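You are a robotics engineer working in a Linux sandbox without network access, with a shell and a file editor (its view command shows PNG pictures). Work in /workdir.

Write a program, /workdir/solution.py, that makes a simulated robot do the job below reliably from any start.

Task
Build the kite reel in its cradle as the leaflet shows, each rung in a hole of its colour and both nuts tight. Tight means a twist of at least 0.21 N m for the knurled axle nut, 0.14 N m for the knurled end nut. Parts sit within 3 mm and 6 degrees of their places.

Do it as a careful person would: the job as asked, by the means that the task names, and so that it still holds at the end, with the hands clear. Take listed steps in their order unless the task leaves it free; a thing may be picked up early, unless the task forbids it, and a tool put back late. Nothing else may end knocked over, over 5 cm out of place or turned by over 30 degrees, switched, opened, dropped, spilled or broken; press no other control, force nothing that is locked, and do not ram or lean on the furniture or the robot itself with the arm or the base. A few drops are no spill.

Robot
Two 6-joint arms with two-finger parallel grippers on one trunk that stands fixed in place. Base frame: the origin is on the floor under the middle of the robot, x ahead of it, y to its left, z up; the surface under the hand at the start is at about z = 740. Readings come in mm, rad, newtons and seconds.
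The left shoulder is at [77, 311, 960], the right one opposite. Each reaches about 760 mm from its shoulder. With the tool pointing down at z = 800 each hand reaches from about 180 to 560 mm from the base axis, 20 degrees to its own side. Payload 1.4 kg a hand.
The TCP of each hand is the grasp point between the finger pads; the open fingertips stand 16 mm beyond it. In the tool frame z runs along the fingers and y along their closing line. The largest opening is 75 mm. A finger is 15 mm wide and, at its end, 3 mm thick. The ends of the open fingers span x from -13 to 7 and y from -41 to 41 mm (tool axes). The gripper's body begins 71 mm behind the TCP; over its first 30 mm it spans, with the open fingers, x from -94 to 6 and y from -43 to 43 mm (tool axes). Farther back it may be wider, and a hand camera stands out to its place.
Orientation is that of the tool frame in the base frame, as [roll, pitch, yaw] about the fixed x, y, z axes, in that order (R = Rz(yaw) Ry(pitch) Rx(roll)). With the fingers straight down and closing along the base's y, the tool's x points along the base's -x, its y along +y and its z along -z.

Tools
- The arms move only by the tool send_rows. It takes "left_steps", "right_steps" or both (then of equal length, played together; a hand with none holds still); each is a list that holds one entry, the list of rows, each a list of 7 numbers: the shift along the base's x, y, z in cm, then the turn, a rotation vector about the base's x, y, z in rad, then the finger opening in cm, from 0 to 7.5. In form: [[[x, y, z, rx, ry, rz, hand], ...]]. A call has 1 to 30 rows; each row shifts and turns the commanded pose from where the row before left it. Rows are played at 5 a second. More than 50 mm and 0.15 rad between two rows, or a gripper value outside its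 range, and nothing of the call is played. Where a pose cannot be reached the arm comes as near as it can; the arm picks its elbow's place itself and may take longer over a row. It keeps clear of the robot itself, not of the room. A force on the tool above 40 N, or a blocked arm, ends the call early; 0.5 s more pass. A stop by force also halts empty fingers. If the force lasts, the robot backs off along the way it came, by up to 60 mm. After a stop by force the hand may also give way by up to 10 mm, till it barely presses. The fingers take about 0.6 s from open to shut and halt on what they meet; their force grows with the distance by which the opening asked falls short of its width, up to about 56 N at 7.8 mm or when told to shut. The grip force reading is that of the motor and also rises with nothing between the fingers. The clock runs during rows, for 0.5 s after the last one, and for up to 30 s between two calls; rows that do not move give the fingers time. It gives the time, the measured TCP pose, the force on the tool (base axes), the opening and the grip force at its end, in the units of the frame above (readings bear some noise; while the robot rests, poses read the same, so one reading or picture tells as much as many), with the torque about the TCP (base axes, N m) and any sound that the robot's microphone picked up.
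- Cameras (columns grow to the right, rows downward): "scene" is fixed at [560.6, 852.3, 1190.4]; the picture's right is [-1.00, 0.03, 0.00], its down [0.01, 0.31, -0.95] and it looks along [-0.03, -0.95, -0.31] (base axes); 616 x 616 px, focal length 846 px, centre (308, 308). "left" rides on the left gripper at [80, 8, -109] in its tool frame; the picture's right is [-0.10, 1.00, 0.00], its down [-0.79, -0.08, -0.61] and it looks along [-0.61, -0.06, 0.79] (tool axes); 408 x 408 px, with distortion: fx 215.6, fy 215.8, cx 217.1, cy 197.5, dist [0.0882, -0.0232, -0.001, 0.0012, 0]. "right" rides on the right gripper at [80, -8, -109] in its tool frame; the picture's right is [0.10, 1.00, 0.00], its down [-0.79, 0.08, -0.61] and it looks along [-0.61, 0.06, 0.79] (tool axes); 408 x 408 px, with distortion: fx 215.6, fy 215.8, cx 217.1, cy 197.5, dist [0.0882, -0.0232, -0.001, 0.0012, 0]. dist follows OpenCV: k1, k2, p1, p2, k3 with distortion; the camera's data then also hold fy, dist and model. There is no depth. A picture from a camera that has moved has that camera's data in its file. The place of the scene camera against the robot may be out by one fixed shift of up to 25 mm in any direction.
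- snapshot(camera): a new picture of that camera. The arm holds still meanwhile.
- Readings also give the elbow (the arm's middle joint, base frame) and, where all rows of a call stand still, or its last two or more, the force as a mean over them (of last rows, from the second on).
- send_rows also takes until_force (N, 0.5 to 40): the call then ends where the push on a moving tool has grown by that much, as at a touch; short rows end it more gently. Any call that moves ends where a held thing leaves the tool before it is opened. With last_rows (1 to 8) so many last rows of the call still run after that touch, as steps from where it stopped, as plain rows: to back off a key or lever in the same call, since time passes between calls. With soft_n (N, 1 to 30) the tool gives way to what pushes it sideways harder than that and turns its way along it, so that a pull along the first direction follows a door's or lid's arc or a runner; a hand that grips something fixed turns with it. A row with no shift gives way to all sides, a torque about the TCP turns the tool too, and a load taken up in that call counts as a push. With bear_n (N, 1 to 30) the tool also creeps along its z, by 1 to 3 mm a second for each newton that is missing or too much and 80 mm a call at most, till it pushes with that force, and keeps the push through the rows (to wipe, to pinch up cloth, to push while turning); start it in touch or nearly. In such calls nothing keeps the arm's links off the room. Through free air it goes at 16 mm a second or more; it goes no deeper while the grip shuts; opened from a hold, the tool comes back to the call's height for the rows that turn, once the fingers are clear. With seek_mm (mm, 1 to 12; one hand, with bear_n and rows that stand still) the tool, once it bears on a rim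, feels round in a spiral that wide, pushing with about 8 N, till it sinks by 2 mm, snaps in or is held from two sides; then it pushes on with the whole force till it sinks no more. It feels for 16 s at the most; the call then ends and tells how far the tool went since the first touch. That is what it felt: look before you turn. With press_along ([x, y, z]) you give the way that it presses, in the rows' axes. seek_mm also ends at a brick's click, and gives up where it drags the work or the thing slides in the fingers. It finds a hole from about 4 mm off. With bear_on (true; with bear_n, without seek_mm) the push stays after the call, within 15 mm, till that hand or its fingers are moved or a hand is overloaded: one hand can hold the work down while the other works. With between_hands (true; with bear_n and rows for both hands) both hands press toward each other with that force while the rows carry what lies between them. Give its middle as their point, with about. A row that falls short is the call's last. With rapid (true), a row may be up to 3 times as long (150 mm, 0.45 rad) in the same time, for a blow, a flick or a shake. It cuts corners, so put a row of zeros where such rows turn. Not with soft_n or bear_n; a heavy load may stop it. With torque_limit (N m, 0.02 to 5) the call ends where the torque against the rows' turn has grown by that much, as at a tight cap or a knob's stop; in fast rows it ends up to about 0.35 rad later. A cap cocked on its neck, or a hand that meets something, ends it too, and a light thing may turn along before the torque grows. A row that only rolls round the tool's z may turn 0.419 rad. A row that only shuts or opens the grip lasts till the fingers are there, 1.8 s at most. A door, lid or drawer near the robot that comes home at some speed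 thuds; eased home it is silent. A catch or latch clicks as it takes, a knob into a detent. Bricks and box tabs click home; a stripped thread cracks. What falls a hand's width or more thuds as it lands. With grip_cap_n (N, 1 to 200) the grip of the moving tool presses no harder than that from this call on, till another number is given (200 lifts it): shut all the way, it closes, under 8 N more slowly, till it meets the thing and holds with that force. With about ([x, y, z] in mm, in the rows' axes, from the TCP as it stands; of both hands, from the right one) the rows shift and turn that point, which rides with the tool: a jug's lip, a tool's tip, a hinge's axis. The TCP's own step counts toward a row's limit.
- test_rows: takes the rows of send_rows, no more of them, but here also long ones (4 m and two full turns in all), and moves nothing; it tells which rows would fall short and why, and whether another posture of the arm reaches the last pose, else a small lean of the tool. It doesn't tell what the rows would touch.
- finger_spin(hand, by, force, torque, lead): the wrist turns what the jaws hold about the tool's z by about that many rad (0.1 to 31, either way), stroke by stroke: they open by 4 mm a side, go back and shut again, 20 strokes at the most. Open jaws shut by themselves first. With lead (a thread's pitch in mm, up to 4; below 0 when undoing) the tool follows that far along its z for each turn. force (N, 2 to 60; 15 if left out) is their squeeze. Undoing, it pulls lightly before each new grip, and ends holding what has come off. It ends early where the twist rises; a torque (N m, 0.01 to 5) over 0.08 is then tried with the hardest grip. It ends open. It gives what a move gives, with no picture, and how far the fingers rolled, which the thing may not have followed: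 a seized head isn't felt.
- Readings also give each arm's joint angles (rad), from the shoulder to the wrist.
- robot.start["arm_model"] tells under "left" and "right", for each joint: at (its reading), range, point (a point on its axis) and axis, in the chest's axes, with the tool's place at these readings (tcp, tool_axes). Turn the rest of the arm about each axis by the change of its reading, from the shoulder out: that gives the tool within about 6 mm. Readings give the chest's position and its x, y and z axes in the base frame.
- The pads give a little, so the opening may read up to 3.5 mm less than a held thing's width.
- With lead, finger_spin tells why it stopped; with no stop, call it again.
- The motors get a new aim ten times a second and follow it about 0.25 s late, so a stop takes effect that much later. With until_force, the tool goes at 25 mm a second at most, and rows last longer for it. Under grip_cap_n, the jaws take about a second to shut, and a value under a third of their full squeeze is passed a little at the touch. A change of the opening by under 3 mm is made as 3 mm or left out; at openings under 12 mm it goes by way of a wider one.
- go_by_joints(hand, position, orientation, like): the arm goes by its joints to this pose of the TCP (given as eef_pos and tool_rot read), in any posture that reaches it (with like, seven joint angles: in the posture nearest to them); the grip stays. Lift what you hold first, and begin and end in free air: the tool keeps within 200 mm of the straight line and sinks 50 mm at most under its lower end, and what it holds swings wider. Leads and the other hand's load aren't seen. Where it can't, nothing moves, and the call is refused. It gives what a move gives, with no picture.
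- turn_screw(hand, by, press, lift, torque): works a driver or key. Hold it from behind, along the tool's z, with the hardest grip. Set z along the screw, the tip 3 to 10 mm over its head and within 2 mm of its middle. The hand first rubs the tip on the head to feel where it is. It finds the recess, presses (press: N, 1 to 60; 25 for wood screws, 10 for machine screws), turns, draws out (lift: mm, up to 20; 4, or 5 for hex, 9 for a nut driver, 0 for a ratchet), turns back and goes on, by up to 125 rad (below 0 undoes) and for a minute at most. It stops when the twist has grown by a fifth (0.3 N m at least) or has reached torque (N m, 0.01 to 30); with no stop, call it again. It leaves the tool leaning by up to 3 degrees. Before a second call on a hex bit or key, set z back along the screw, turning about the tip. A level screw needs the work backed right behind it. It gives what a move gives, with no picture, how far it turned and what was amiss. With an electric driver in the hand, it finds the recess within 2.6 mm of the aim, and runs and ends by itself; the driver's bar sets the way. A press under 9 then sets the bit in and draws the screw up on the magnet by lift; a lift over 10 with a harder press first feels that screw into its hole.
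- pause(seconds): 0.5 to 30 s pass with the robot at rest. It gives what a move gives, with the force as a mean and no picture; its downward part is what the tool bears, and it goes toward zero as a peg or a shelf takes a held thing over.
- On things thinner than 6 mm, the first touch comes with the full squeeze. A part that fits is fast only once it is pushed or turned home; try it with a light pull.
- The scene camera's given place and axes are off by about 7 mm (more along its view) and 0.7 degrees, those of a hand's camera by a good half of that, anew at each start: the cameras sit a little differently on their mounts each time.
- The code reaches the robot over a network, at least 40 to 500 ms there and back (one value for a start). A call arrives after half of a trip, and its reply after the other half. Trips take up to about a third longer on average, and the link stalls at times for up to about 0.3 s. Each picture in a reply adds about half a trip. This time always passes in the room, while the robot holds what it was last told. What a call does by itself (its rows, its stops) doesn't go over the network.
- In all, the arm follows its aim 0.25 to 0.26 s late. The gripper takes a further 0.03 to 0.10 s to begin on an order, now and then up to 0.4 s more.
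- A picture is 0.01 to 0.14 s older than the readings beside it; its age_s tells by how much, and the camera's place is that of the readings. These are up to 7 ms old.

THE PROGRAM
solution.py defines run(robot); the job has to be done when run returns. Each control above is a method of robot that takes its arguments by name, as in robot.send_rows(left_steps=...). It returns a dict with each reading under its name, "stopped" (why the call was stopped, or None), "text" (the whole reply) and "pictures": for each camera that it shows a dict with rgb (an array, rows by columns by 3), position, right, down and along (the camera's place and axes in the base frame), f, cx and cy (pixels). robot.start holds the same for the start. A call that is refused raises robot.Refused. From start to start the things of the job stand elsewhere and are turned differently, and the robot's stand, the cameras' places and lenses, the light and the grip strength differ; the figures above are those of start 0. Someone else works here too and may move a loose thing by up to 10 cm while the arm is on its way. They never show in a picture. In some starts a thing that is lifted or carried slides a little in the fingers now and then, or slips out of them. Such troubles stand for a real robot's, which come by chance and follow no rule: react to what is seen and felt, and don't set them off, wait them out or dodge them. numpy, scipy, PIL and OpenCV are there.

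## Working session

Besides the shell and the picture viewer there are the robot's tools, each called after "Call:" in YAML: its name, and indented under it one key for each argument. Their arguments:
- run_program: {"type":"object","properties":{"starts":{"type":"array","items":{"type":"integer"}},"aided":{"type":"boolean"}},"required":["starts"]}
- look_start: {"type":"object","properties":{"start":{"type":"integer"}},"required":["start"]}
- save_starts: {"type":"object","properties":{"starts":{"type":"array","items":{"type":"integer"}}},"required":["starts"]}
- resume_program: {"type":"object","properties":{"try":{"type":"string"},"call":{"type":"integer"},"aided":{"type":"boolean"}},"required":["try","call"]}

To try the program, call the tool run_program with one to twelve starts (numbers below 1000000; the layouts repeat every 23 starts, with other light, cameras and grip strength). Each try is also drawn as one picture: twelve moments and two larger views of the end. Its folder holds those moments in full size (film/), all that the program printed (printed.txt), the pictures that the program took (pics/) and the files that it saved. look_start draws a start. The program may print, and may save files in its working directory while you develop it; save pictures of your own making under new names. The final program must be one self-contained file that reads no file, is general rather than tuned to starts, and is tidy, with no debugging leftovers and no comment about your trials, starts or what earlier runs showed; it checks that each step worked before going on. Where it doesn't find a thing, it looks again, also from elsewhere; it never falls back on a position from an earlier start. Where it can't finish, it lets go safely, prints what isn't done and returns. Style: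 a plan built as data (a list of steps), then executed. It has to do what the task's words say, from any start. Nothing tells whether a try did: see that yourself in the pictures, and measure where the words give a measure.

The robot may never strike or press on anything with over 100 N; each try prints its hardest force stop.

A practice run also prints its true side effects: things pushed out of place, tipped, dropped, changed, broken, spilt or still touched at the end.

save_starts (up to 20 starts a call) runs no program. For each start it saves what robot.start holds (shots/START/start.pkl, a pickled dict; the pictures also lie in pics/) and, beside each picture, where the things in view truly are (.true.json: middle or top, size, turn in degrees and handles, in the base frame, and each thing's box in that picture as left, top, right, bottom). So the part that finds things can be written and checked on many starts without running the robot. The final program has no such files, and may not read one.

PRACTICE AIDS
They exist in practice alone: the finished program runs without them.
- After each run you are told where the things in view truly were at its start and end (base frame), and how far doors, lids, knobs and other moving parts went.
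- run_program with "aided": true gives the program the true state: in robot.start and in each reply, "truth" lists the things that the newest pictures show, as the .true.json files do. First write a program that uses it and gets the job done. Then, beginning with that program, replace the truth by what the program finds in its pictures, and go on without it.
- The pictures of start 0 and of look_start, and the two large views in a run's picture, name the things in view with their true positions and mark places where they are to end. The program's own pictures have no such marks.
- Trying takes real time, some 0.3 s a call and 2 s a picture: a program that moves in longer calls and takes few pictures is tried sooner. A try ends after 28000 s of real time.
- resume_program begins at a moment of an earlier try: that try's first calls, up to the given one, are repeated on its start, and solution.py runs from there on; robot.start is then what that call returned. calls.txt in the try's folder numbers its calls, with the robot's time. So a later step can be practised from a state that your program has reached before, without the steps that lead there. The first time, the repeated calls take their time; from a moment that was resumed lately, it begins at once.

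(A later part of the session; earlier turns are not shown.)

View /tmp/a.png

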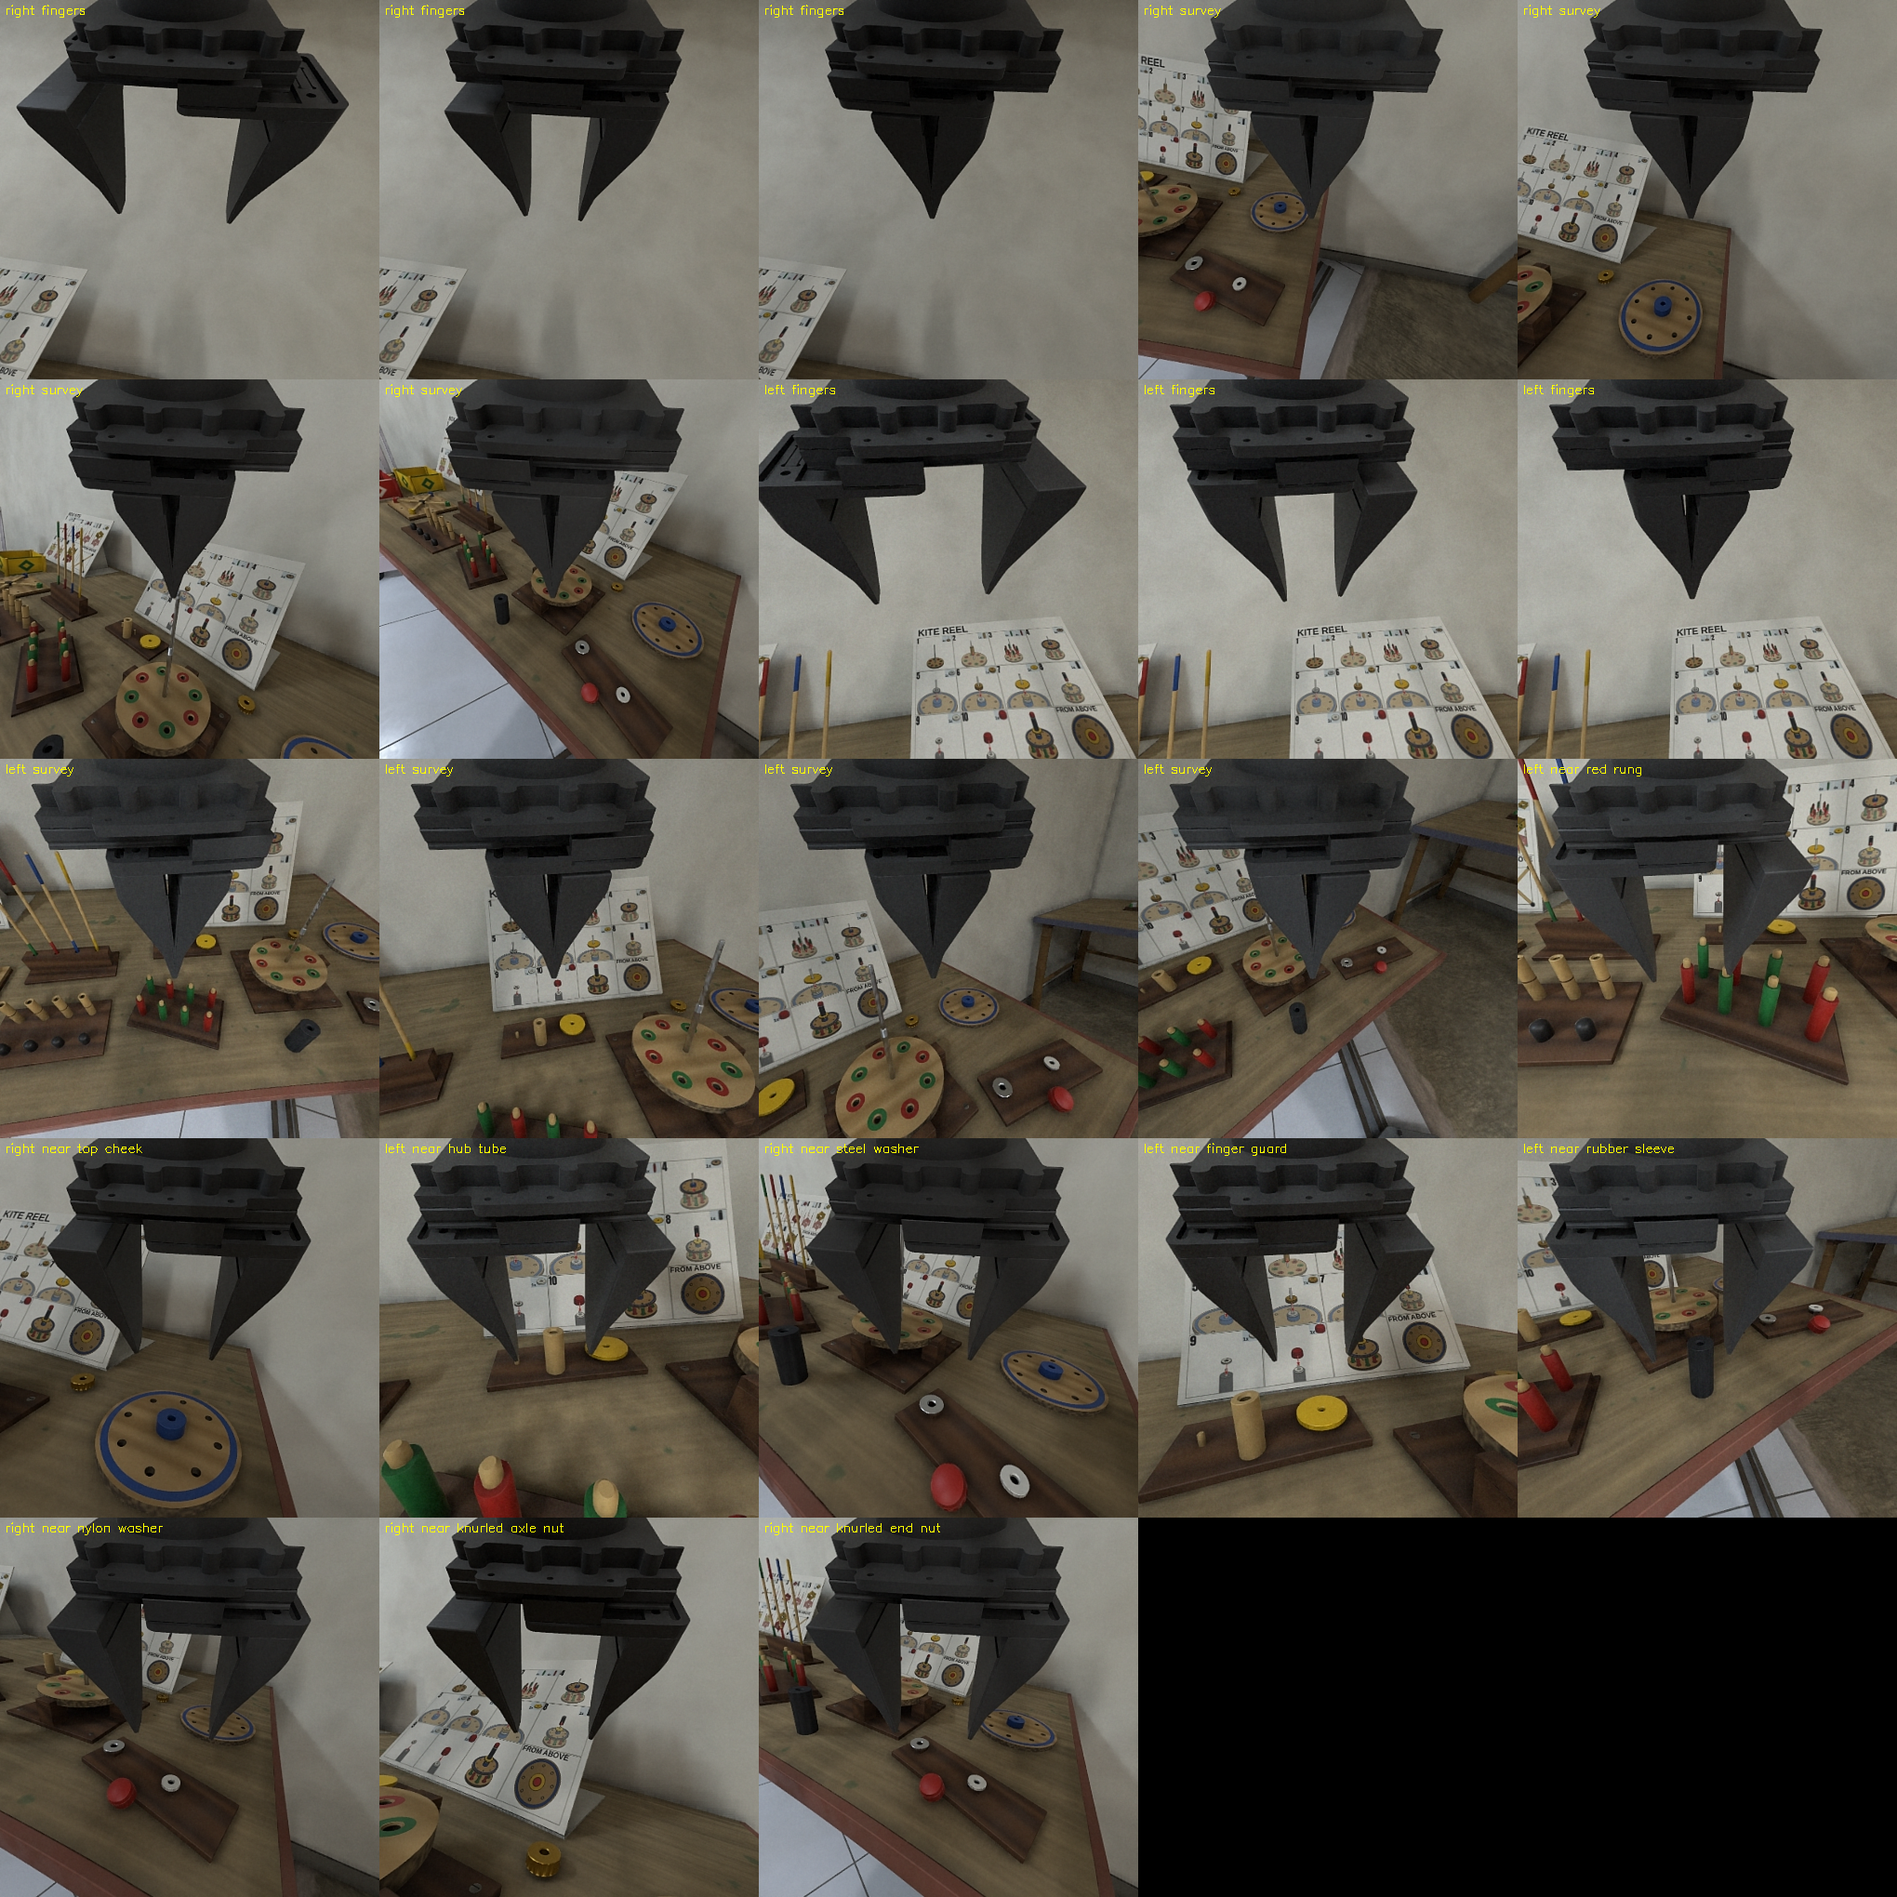

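```bash
cd /workdir && ls -la . dev tools runs && cat dev/kin.py dev/cam.py dev/lib.py
```

```text
.:
total 44
drwxr-xr-x  8 agent agent 4096 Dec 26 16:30 .
drwxr-xr-x 22 root  root  4096 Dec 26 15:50 ..
drwxr-xr-x  2 agent agent 4096 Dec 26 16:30 dev
drwxr-xr-x  2 agent agent 4096 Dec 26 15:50 pics
drwxr-xr-x 14 agent agent 4096 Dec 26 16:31 runs
drwxr-xr-x 42 agent agent 4096 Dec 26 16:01 shots
-rw-r--r--  1 agent agent 7725 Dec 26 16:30 solution.py
drwxr-xr-x  3 agent agent 4096 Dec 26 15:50 start0
drwxr-xr-x  2 agent agent 4096 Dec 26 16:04 tools

dev:
total 68
drwxr-xr-x 2 agent agent 4096 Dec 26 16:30 .
drwxr-xr-x 8 agent agent 4096 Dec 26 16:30 ..
-rw-r--r-- 1 agent agent 1388 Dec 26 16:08 cam.py
-rw-r--r-- 1 agent agent 1424 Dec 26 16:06 e1.py
-rw-r--r-- 1 agent agent 1422 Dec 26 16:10 e2.py
-rw-r--r-- 1 agent agent  902 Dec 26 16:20 e3.py
-rw-r--r-- 1 agent agent 2234 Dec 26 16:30 e4.py
-rw-r--r-- 1 agent agent 2725 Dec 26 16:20 exp_common.py
-rw-r--r-- 1 agent agent 4623 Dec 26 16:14 fit0.py
-rw-r--r-- 1 agent agent 2521 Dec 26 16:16 fit1.py
-rw-r--r-- 1 agent agent 2003 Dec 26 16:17 fit2.py
-rw-r--r-- 1 agent agent 2073 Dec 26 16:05 kin.py
-rw-r--r-- 1 agent agent  693 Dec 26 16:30 layouts.py
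-rw-r--r-- 1 agent agent  379 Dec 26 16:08 lib.py
-rw-r--r-- 1 agent agent 3002 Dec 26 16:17 truecradle.pkl
-rw-r--r-- 1 agent agent 2843 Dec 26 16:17 truecradle.py

runs:
total 56
drwxr-xr-x 14 agent agent 4096 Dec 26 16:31 .
drwxr-xr-x  8 agent agent 4096 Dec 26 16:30 ..
drwxr-xr-x  4 agent agent 4096 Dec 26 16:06 003_start7
drwxr-xr-x  4 agent agent 4096 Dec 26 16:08 004_start7
drwxr-xr-x  4 agent agent 4096 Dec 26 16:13 005_start30
drwxr-xr-x  4 agent agent 4096 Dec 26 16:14 005_start7
drwxr-xr-x  4 agent agent 4096 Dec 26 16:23 006_start7
drwxr-xr-x  4 agent agent 4096 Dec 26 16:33 007_start0
drwxr-xr-x  4 agent agent 4096 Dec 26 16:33 007_start11
drwxr-xr-x  4 agent agent 4096 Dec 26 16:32 007_start14
drwxr-xr-x  4 agent agent 4096 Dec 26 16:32 007_start17
drwxr-xr-x  4 agent agent 4096 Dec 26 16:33 007_start20
drwxr-xr-x  4 agent agent 4096 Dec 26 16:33 007_start33
drwxr-xr-x  4 agent agent 4096 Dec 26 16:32 007_start6

tools:
total 20
drwxr-xr-x 2 agent agent 4096 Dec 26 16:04 .
drwxr-xr-x 8 agent agent 4096 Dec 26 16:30 ..
-rw-r--r-- 1 agent agent  680 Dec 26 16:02 mont.py
-rw-r--r-- 1 agent agent  742 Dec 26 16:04 reach.py
-rw-r--r-- 1 agent agent  844 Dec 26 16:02 tab.py
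import numpy as np
from scipy.spatial.transform import Rotation as Rot

SIDE = {"left": -1.0, "right": 1.0}
JOINT_LO = np.array([-2.583, -1.535, 0.0, 0.035, -1.535, 0.035, -2.059])
JOINT_HI = np.array([3.019, 2.059, 0.0, 3.054, 1.535, 3.106, 2.059])
UPPER, FORE, FORE_BEND, WRIST = 264.0, 252.3, 0.2400, 73.9
TCP_OFF = np.array([44.0, 0.0, 166.4])

def rx(a):
    c, s = np.cos(a), np.sin(a); return np.array([[1, 0, 0], [0, c, -s], [0, s, c]])
def ry(a):
    c, s = np.cos(a), np.sin(a); return np.array([[c, 0, s], [0, 1, 0], [-s, 0, c]])
def rz(a):
    c, s = np.cos(a), np.sin(a); return np.array([[c, -s, 0], [s, c, 0], [0, 0, 1]])
def base(hand):
    return np.array([60.0, -300.0 * SIDE[hand], 960.0])
def fk(hand, q):
    s = SIDE[hand]
    H = rz(s * q[0])
    up = np.array([0, 0, 1.0])
    p = base(hand) + H @ (np.array([20.0, 0, 0]) + UPPER * ry(q[1]) @ up + FORE * ry(q[1] + q[3] - FORE_BEND) @ up + WRIST * ry(q[1] + q[3] + q[4]) @ up)
    R = H @ ry(q[1] + q[3] + q[4]) @ rx(s * (q[5] - np.pi / 2)) @ rz(s * q[6])
    return p + R @ TCP_OFF, R
def ik(hand, p, R):
    """returns q, slack (mm of spare reach)"""
    s = SIDE[hand]
    w = p - R @ TCP_OFF - base(hand)
    psi = np.arctan2(w[1], w[0])
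    L = rz(-psi) @ R
    phi = np.arctan2(L[0, 2], L[2, 2]) % (2 * np.pi)
    b = -np.arcsin(np.clip(L[1, 2], -1, 1))
    c = np.arctan2(L[1, 0], L[1, 1])
    r = np.hypot(w[0], w[1]) - 20 - WRIST * np.sin(phi)
    z = w[2] - WRIST * np.cos(phi)
    d = np.hypot(r, z)
    bend = np.arccos(np.clip((d * d - UPPER**2 - FORE**2) / (2 * UPPER * FORE), -1, 1))
    j2 = np.arctan2(r, z) - np.arctan2(FORE * np.sin(bend), UPPER + FORE * np.cos(bend))
    j4 = bend + FORE_BEND
    return np.array([s * psi, j2, 0, j4, phi - j2 - j4, np.pi / 2 + s * b, s * c]), UPPER + FORE - d
def grip_rot(heading, tilt, roll=0.0):
    """fingers point down, leaning by tilt toward heading"""
    return rz(heading) @ ry(np.pi - tilt) @ rz(roll)
def margin(hand, p, R):
    q, sl = ik(hand, p, R)
    m = np.minimum(q - JOINT_LO, JOINT_HI - q); m[2] = 9
    return m.min(), sl
import cv2
class View:
    """one picture with its camera"""
    def __init__(s, pic):
        s.rgb = np.asarray(pic["rgb"])
        s.p = np.array(pic["position"], float)
        u, _, vt = np.linalg.svd(np.array([pic["right"], pic["down"], pic["along"]], float).T)
        s.R = u @ vt
        s.K = np.array([[pic["f"], 0, pic["cx"]], [0, pic.get("fy", pic["f"]), pic["cy"]], [0, 0, 1.0]])
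        s.dist = np.array(pic.get("dist", np.zeros(5)), float)
    def proj_cam(s, X):
        z = np.maximum(X[..., 2], 1e-3)
        x, y = X[..., 0] / z, X[..., 1] / z
        k1, k2, p1, p2, k3 = s.dist
        r2 = np.minimum(x * x + y * y, 2.6)
        g = 1 + r2 * (k1 + r2 * (k2 + r2 * k3))
        return np.stack([s.K[0, 0] * (x * g + 2 * p1 * x * y + p2 * (r2 + 2 * x * x)) + s.K[0, 2],
                         s.K[1, 1] * (y * g + p1 * (r2 + 2 * y * y) + 2 * p2 * x * y) + s.K[1, 2]], -1)
    def proj(s, X):
        return s.proj_cam((np.asarray(X, float) - s.p) @ s.R)
    def ray(s, uv):
        uv = np.asarray(uv, float)
        n = cv2.undistortPointsIter(uv.reshape(-1, 1, 2), s.K, s.dist, None, None, (3, 30, 1e-6)).reshape(uv.shape)
        d = np.concatenate([n, np.ones(n.shape[:-1] + (1,))], -1) @ s.R.T
        return d / np.linalg.norm(d, axis=-1, keepdims=True)
    def on_plane(s, uv, z):
        d = s.ray(uv)
        return s.p + d * ((z - s.p[2]) / d[..., 2:3])
exec(open('/workdir/dev/kin.py').read()); exec(open('/workdir/dev/cam.py').read())
import pickle
from scipy.optimize import least_squares
def cylbox(v,t):
    a=np.linspace(0,2*np.pi,48);c=np.array(t['centre']);r=t['size'][0]/2
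    P=np.concatenate([np.stack([c[0]+r*np.cos(a),c[1]+r*np.sin(a),0*a+z],1) for z in t['foot_top_z']])
    u=v.proj(P);return np.r_[u.min(0),u.max(0)]
```

```bash
cd /workdir && cat dev/exp_common.py dev/e4.py dev/fit0.py dev/fit1.py dev/fit2.py
```

```text
import pickle, time
class Bot:
    def __init__(s, robot):
        s.r = robot; s.last = robot.start; s.log = []
        s.cmd = {h: s.pose(h) for h in SIDE}
        s.gap = {h: min(75., s.last[h+'_finger_gap']) for h in SIDE}
    def pose(s, h):
        return np.array(s.last[h+'_eef_pos'], float), Rot.from_euler('xyz', s.last[h+'_tool_rot']).as_matrix()
    def note(s, rep, tag=''):
        d = dict(s.last); d.update(rep); s.last = d
        s.log.append((tag, {k: v for k, v in rep.items()}))
    def move(s, h, p, R, gap=None, step=35., astep=0.12, hold=0, verbose=True, **kw):
        p0, R0 = s.cmd[h]
        p = np.array(p, float)
        if gap is not None: s.gap[h] = gap
        rv = Rot.from_matrix(R @ R0.T).as_rotvec()
        n = max(1, int(np.ceil(max(np.linalg.norm(p - p0) / step, np.linalg.norm(rv) / astep))))
        rows = [list((p - p0) / n / 10) + list(rv / n) + [s.gap[h] / 10]] * n + [[0]*6 + [s.gap[h]/10]] * hold
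        for i in range(0, len(rows), 30):
            rep = s.r.send_rows(**{h + '_steps': [[[float(x) for x in r] for r in rows[i:i+30]]]}, **kw)
            s.note(rep, 'move')
        s.cmd[h] = (p, R)
        pm, Rm = s.pose(h)
        if verbose: print(h, 't', rep['clock'], 'to', p.round(1), 'err', (pm - p).round(1), np.degrees(Rot.from_matrix(Rm @ R.T).as_rotvec()).round(2), 'F', rep[h+'_force'], 'M', rep[h+'_moment'], 'gap', rep[h+'_finger_gap'], rep[h+'_finger_force'], rep['stopped'], list(rep.get('pictures', {})))
        return rep
    def snap(s, cam, tag=''):
        rep = s.r.snapshot(camera=cam); s.note(rep, 'snap ' + cam + ' ' + tag); return rep
    def save(s):
        pickle.dump(s.log, open('log.pkl', 'wb'))
def aim(h, cam_pos, target):
    cam_pos=np.array(cam_pos,float); d=np.array(target,float)-cam_pos
    head=np.arctan2(d[1],d[0]); el=np.arctan2(-d[2],np.hypot(d[0],d[1]))
    R=grip_rot(head,np.radians(52.4)-el)
    return cam_pos-R@np.array([80,-8*SIDE[h],-109.]),R
CAL7={'right':(np.radians([0.2,0.37,0,-0.25,-0.86,0.28,4.11]),-np.array([4.9,3.5,0.1])),'left':(np.radians([-0.24,-0.36,0,0.07,4.13,0.64,-0.9]),np.array([16,-2.8,-6.6]))}
def toread(h,p,R):
    dq,sh=CAL7[h]; return fk(h,ik(h,np.array(p,float)-sh,R)[0]-dq)
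def totrue(h,p,R):
    dq,sh=CAL7[h]; p,R=fk(h,ik(h,p,R)[0]+dq); return p+sh,R
def tmove(b,h,p,R,**kw):
    m=margin(h,np.array(p,float)-CAL7[h][1],R)
    if m[0]<0.02 or m[1]<1: print('MARGIN',m)
    rep=b.move(h,*toread(h,p,R),verbose=False,**kw)
    if rep['stopped']: b.cmd[h]=b.pose(h)
    return rep
def rep(b,h,tag):
    p,R=totrue(h,*b.pose(h)); r=b.last
    print(tag,p.round(1),'tilt %.1f'%np.degrees(np.arccos(-R[2,2])),'F',r[h+'_force'],'gap',r[h+'_finger_gap'],r[h+'_finger_force'],str(r['stopped'])[:70])
def run(robot):
    b = Bot(robot)
    T = robot.start['truth']; tc=[t for t in T if t['name']=='top cheek'][0]['centre']
    lay,xy=min(LAYOUTS.items(),key=lambda kv:np.hypot(kv[0][0]-tc[0],kv[0][1]-tc[1]))[1]
    C=np.array(xy+[793.]); b.log.append(('info',dict(lay=lay,C=C,start=robot.start)))
    mv=lambda h,p,R,**k: b.move(h,p,R,verbose=False,**k)
    for h in SIDE: mv(h, base(h)+[230,0,60], grip_rot(0,0.3))
    for h in ('right','left'):
        s=SIDE[h]; B=base(h)
        R=grip_rot(0,1.2); mv(h,B+[430,0,130],R)
        for g in (75,36,0): mv(h,B+[430,0,130],R,gap=g,hold=2); b.snap(h,'fingers')
        for psi,r,a in ((0.0,380,.2),(0.1,500,.55),(0.55,520,.6),(0.55,380,.2)):
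            mv(h,B+rz(s*psi)@[r,0,70],grip_rot(s*psi,a)); b.snap(h,'survey')
        h0=np.arctan2(C[1]-B[1],C[0]-B[0])
        for el,dh,dist,up,roll in ((55,0,260,28,0),(50,-25,230,25,.3),(35,-25,210,28,-.3),(28,0,200,24,0),(30,25,210,28,.3),(45,25,230,25,-.3),(38,0,200,30,0)):
            head=h0+np.radians(dh); el=np.radians(el)
            cam=C+dist*np.array([-np.cos(el)*np.cos(head),-np.cos(el)*np.sin(el*0+head),np.sin(el)])
            R=grip_rot(head,np.radians(52.4+up)-el,roll); p=cam-R@np.array([80,-8*s,-109.])
            m=margin(h,p,R)
            if m[0]<0.05 or m[1]<5: continue
            mv(h,p,R); b.snap(h,'cal')
        mv(h,B+rz(h0)@[380,0,70],grip_rot(h0,0.4))
        mv(h, base(h)+[230,0,60], grip_rot(0,0.3))
    b.snap('scene','scene')
    for t in T:
        if 'rung' in t['name'] and t is not T[0]: continue
        c=np.array(t['centre']); h=min(SIDE,key=lambda h:np.linalg.norm((c-base(h))[:2])); B=base(h)
        head=np.arctan2(c[1]-B[1],c[0]-B[0]); r=np.linalg.norm((c-B)[:2])
        for a in (25,35,45,55,65):
            R=grip_rot(head,np.radians(a)); p=c+rz(head)@[-55,0,0]; p[2]=865
            if margin(h,p,R)[1]>5: break
        d=rz(-head)@(C-p)
        if (abs(d[1])<110 and d[0]<60) or margin(h,p,R)[1]<5 or margin(h,p,R)[0]<0.02: continue
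        up=B+rz(head)@[min(r-55,480),0,80]
        mv(h,up,grip_rot(head,0.7)); mv(h,p,R,gap=50); b.snap(h,'near '+t['name']); mv(h,up,grip_rot(head,0.7))
        if abs(d[1])<260 or True: mv(h,B+rz(head)@[300,0,70],grip_rot(head,0.4))
    b.save()
exec(open('/workdir/dev/lib.py').read())
def classes(rgb):
    f=cv2.GaussianBlur(rgb.astype(np.float32),(0,0),0.7)
    r,g,b=f[...,0],f[...,1],f[...,2]; s=f.sum(-1)+20
    return (r-1.15*g-0*b)/s-0.5*np.maximum(g-b,0)/s, (g-r)/s
def rings(v):
    red,green=classes(v.rgb); out=[]
    for k,m in enumerate((red>0.12,green>0.06)):
        cs,_=cv2.findContours(m.astype(np.uint8),cv2.RETR_EXTERNAL,cv2.CHAIN_APPROX_NONE)
        for c in cs:
            h=cv2.convexHull(c); M=cv2.moments(h)
            if M['m00']>8: out.append((k,M['m10']/M['m00'],M['m01']/M['m00'],M['m00']))
    return np.array(out)
def samp(img,uv):
    return cv2.remap(img,uv[...,0].astype(np.float32),uv[...,1].astype(np.float32),cv2.INTER_CUBIC,borderMode=cv2.BORDER_REPLICATE)
def edges(v,pts,nrm,member,thr,reach):
    t=np.arange(-reach-2,reach+2.01,0.5)
    uv=pts[:,None]+t[None,:,None]*nrm[:,None]
    c=samp(v.rgb.astype(np.float32),uv); m=samp(member,uv)
    g=np.linalg.norm(c[:,2:]-c[:,:-2],axis=-1); g=np.pad(g,((0,0),(1,1)))
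    gate=np.zeros_like(g); gate[:,3:-3]=(m[:,:-6]>thr)*(m[:,6:]<thr)
    sc=g*gate; sc[:,:4]=0; sc[:,-4:]=0
    i=sc.argmax(1); n=np.arange(len(i)); i=np.clip(i,2,len(t)-3)
    a,b,d=g[n,i-1],g[n,i],g[n,i+1]
    ok=(sc[n,i]>4)&(b>=a)&(b>=d)&(pts.min(1)>3)&(pts.max(1)<v.rgb.shape[0]-4)
    off=t[i]+0.5*0.5*(a-d)/np.minimum(a-2*b+d,-1e-6)
    return pts+nrm*off[:,None],ok
RH,RR=50.,11.
ang=np.arange(8)*np.pi/4
def holes(): return np.stack([RH*np.cos(ang),RH*np.sin(ang),0*ang],1)
def fit_rings(v,C0,yaw0=None):
    B=rings(v); P=v.on_plane(B[:,1:3],C0[2]); near=np.linalg.norm(P[:,:2]-C0[:2],axis=1)<95
    B,P=B[near],P[near]; best=(0,)
    H=holes()[:,0]+1j*holes()[:,1]; Z=P[:,0]+1j*P[:,1]
    for i in range(len(B)):
        for j in range(len(B)):
            for k in (1,2,3):
                a=int(B[i,0]); b=a+k
                if i==j or b%2!=B[j,0]: continue
                s=(Z[j]-Z[i])/(H[b]-H[a])
                if not 0.8<abs(s)<1.25: continue
                Q=Z[i]+s*(H-H[a]); D=np.abs(Q[:,None]-Z[None])+99*((np.arange(8)%2)[:,None]!=B[None,:,0])
                sc=np.maximum(0,1-D.min(1)/12).sum()
                if sc>best[0]: best=(sc,D.argmin(1),D.min(1)<10,np.angle(s),Z[i]-s*H[a])
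    if best[0]<3.5: return None
    _,idx,ok,yaw,c=best
    if yaw0 is not None:
        k=int(np.round((yaw0-yaw)/(np.pi/2))); yaw+=k*np.pi/2; idx=np.roll(idx,-2*k); ok=np.roll(ok,-2*k)
    R0=v.R.T@rz(yaw); t0=v.R.T@(np.array([c.real,c.imag,C0[2]])-v.p)
    def T(x): return Rot.from_rotvec(x[:3]).as_matrix()@R0, t0+x[3:6]
    def f(x):
        R,t=T(x); return np.r_[(v.proj_cam(holes()[ok]@R.T+t)-B[idx[ok],1:3]).ravel(),x[:3]*5]
    x=least_squares(f,np.zeros(6),loss='soft_l1').x; x=np.r_[x,RR]
    mem=classes(v.rgb); a=np.linspace(0,2*np.pi,28,endpoint=False); U=np.stack([np.cos(a),np.sin(a),0*a],1); Tn=np.stack([-np.sin(a),np.cos(a),0*a],1)
    for reach in (3,2,1.5):
        R,t=T(x); E=[];N=[];Hs=[];Us=[]
        for k in range(8):
            X=holes()[k]+x[6]*U; u=v.proj_cam(X@R.T+t); d=v.proj_cam((X+0.1*Tn)@R.T+t)-u; n=np.stack([d[:,1],-d[:,0]],1); n/=np.linalg.norm(n,axis=1,keepdims=True)
            n*=np.sign(((u-u.mean(0))*n).sum(1))[:,None]
            e,o=edges(v,u,n,mem[k%2],(0.10,0.03)[k%2],reach)
            E+=[e[o]];N+=[n[o]];Hs+=[np.tile(holes()[k],(o.sum(),1))];Us+=[U[o]]
        E,N,Hs,Us=map(np.concatenate,(E,N,Hs,Us))
        def f(x):
            R,t=T(x); return ((v.proj_cam((Hs+x[6]*Us)@R.T+t)-E)*N).sum(1)
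        s=least_squares(f,x,loss='cauchy',f_scale=0.4); x=s.x
    R,t=T(x); res=f(x)
    cov=np.linalg.inv(s.jac.T@s.jac)*0.2**2
    return dict(R=R,t=t,rr=x[6],n=len(E),rms=1.48*np.median(abs(res)),cov=cov,yaw=yaw)
def load(run):
    L=pickle.load(open(f'/workdir/runs/{run}/log.pkl','rb')); st={}; out=[]
    for tag,r in L:
        if 'snap' in tag:
            for c,p in r['pictures'].items(): out.append((c,tag,View(p),dict(st)))
        else: st=r
    return out
if __name__=='__main__':
  for run in ('005_start7','005_start30'):
    D=[];y0=None
    for c,tag,v,st in load(run):
        if c=='scene': continue
        r=fit_rings(v,np.array([585,35,800.]),y0)
        if r is None: print('none'); continue
        if y0 is None: y0=r['yaw']
        Rw=v.R@r['R']; pw=v.p+v.R@r['t']
        if run=='005_start7' and c=='right': print(c,tag[-3:],r['n'],round(r['rms'],2),round(r['rr'],2),pw.round(1),np.degrees(Rot.from_matrix(Rw@rz(-y0)).as_rotvec()).round(2),np.degrees(np.sqrt(np.diag(r['cov'])[:3])).round(2))
        D.append((c,tag,v,st,r))
    pickle.dump([(c,tag,v.p,v.R,st,r) for c,tag,v,st,r in D],open(f'/tmp/{run}.pkl','wb'))
exec(open('/workdir/dev/lib.py').read())
import sys
def frames(hand,q):
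    s=SIDE[hand]; H=rz(s*q[0]); up=np.array([0,0,1.]); b=base(hand)
    p2=b+H@[20.,0,0]; p4=p2+UPPER*H@ry(q[1])@up; p5=p4+FORE*H@ry(q[1]+q[3]-FORE_BEND)@up
    R5=H@ry(q[1]+q[3]+q[4]); p6=p5+WRIST*R5@up; R=R5@rx(s*(q[5]-np.pi/2))@rz(s*q[6])
    P=np.array([b,p2,p2,p4,p5,p6,p6]); y=H[:,1]
    A=np.array([s*up,y,0*y,y,y,s*R5[:,0],s*R[:,2]])
    return P,A,p6+R@TCP_OFF,R
def torque(hand,q):
    P,A,t,R=frames(hand,q)
    ms=[(1,1.47,(P[1]+P[3])/2),(3,0.98,(P[3]+P[4])/2),(4,0.47,(P[4]+P[5])/2),(5,0.4,P[5]),(6,0.6,P[5]+R@[3,0,75])]
    tau=np.zeros(7)
    for j,m,c in ms:
        for i in range(j+1): tau[i]+=A[i]@np.cross((c-P[i])/1000,[0,0,-9.81*m])
    return tau
for run in ('005_start7','005_start30'):
  D=pickle.load(open(f'/tmp/{run}.pkl','rb'))
  for hand in ('right','left'):
    d=[x for x in D if x[0]==hand and x[5]['rms']<0.2]
    Q=[];M=[]
    for c,tag,p,R,st,r in d:
        Rt=Rot.from_euler('xyz',st[hand+'_tool_rot']).as_matrix(); pt=np.array(st[hand+'_eef_pos'])
        M.append((Rt.T@(p-pt),Rt.T@R))
    pm=np.mean([m[0] for m in M],0); Rm=Rot.from_matrix([m[1] for m in M]).mean().as_matrix()
    for c,tag,p,R,st,r in d:
        Rt=R@Rm.T; Q.append(ik(hand,p-Rt@pm,Rt)[0])
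    TAU=np.array([torque(hand,q) for q in Q])
    y0=d[0][5]['yaw']
    for mode in (0,1,2):
      def f(x,show=False):
        out=[]
        for q,tau,(c,tag,p,R,st,r) in zip(Q,TAU,d):
            pt,Rt=fk(hand,q+x[:7]+(mode>0)*x[18:25]*tau+(mode>1)*x[25:32]*np.tanh(tau/0.03))
            pc=pt+Rt@(pm+x[7:10]); Rc=Rt@Rot.from_rotvec(x[10:13]).as_matrix()@Rm
            e1=pc+Rc@r['t']*(1+x[17])-(np.array([580,35,800])+x[13:16]); e2=np.degrees(Rot.from_matrix(Rc@r['R']@rz(-y0-x[16])).as_rotvec())
            out.append(np.r_[e1,e2])
        out=np.array(out)
        if show: return out
        return np.r_[(out/[.4,.4,.4,.08,.08,.08]).ravel(),x[:7]/0.03,x[7:10]/4,x[10:13]/0.01,x[18:25]/0.03,x[25:32]/0.02]
      s=least_squares(f,np.zeros(32),loss='soft_l1',f_scale=2); x=s.x; sd=np.sqrt(np.diag(np.linalg.inv(s.jac.T@s.jac)))
      print(run,hand,len(d),'mode',mode,'rms',f(x,True).std(0).round(2)); 
      print('   dq',np.degrees(x[:7]).round(2),'cam',x[7:10].round(1),np.degrees(x[10:13]).round(2),'disc',x[13:16].round(1),round(np.degrees(y0+x[16]),1),'scale',x[17].round(4),sd[17].round(4))
      if mode: print('   k',np.degrees(x[18:25]).round(2),'bl',np.degrees(x[25:32]).round(2))
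print(TAU.min(0).round(2),TAU.max(0).round(2))
src=open('/workdir/dev/fit1.py').read(); exec(src[:src.index("for run in")])
for run in ('005_start7','005_start30'):
  D=pickle.load(open(f'/tmp/{run}.pkl','rb'))
  for hand in ('right','left'):
    d=[x for x in D if x[0]==hand and x[5]['rms']<0.2]
    Q=[];M=[]
    for c,tag,p,R,st,r in d:
        Rt=Rot.from_euler('xyz',st[hand+'_tool_rot']).as_matrix(); pt=np.array(st[hand+'_eef_pos'])
        M.append((Rt.T@(p-pt),Rt.T@R))
    pm=np.mean([m[0] for m in M],0); Rm=Rot.from_matrix([m[1] for m in M]).mean().as_matrix()
    Q=[np.array(x[4][hand+'_joint angles']) for x in d]
    Q2=[]
    for c,tag,p,R,st,r in d:
        Rt=R@Rm.T; Q2.append(ik(hand,p-Rt@pm,Rt)[0])
    Q3=[ik(hand,np.array(x[4][hand+'_eef_pos']),Rot.from_euler('xyz',x[4][hand+'_tool_rot']).as_matrix())[0] for x in d]
    print('mount spread',np.std([m[0] for m in M],0).round(2),'q diff',np.degrees(np.std(np.array(Q2)-Q,0)).round(2))
    TAU=np.array([torque(hand,q) for q in Q])
    y0=np.round(d[0][5]['yaw']/np.pi*2)*np.pi/2
    for mode,QQ in ((0,Q2),(1,Q2),(2,Q2),(2,Q),(2,Q3)):
      def f(x,show=False):
        out=[]
        for q,tau,(c,tag,p,R,st,r) in zip(QQ,TAU,d):
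            pt,Rt=fk(hand,q+x[:7]+(mode>1)*x[18:25]*tau)
            pc=pt+Rt@(pm+x[7:10]); Rc=Rt@Rot.from_rotvec(x[10:13]).as_matrix()@Rm
            e1=pc+Rc@r['t']*(1.04+x[17])-(np.array([570,50,793])+(mode>0)*x[13:16]); e2=np.degrees(Rot.from_matrix(Rc@r['R']@rz(-y0)).as_rotvec())
            out.append(np.r_[e1,e2])
        out=np.array(out)
        if show: return out
        return np.r_[(out/[.4,.4,.4,.08,.08,.08]).ravel(),x[:7]/0.05,x[7:10]/4,x[10:13]/0.01,x[18:25]/0.03,x[13:16]/30,x[17]/0.003,x[16]]
      s=least_squares(f,np.zeros(25),loss='soft_l1',f_scale=2); x=s.x
      print(run,hand,'mode',mode,'rms',np.sqrt((f(x,True)**2).mean(0)).round(2),'dq',np.degrees(x[:7]).round(2),'cam',x[7:10].round(1),np.degrees(x[10:13]).round(2),'disc',x[13:16].round(1),'sc',x[17].round(4),np.degrees(x[18:25]).round(2) if mode>1 else '')
```

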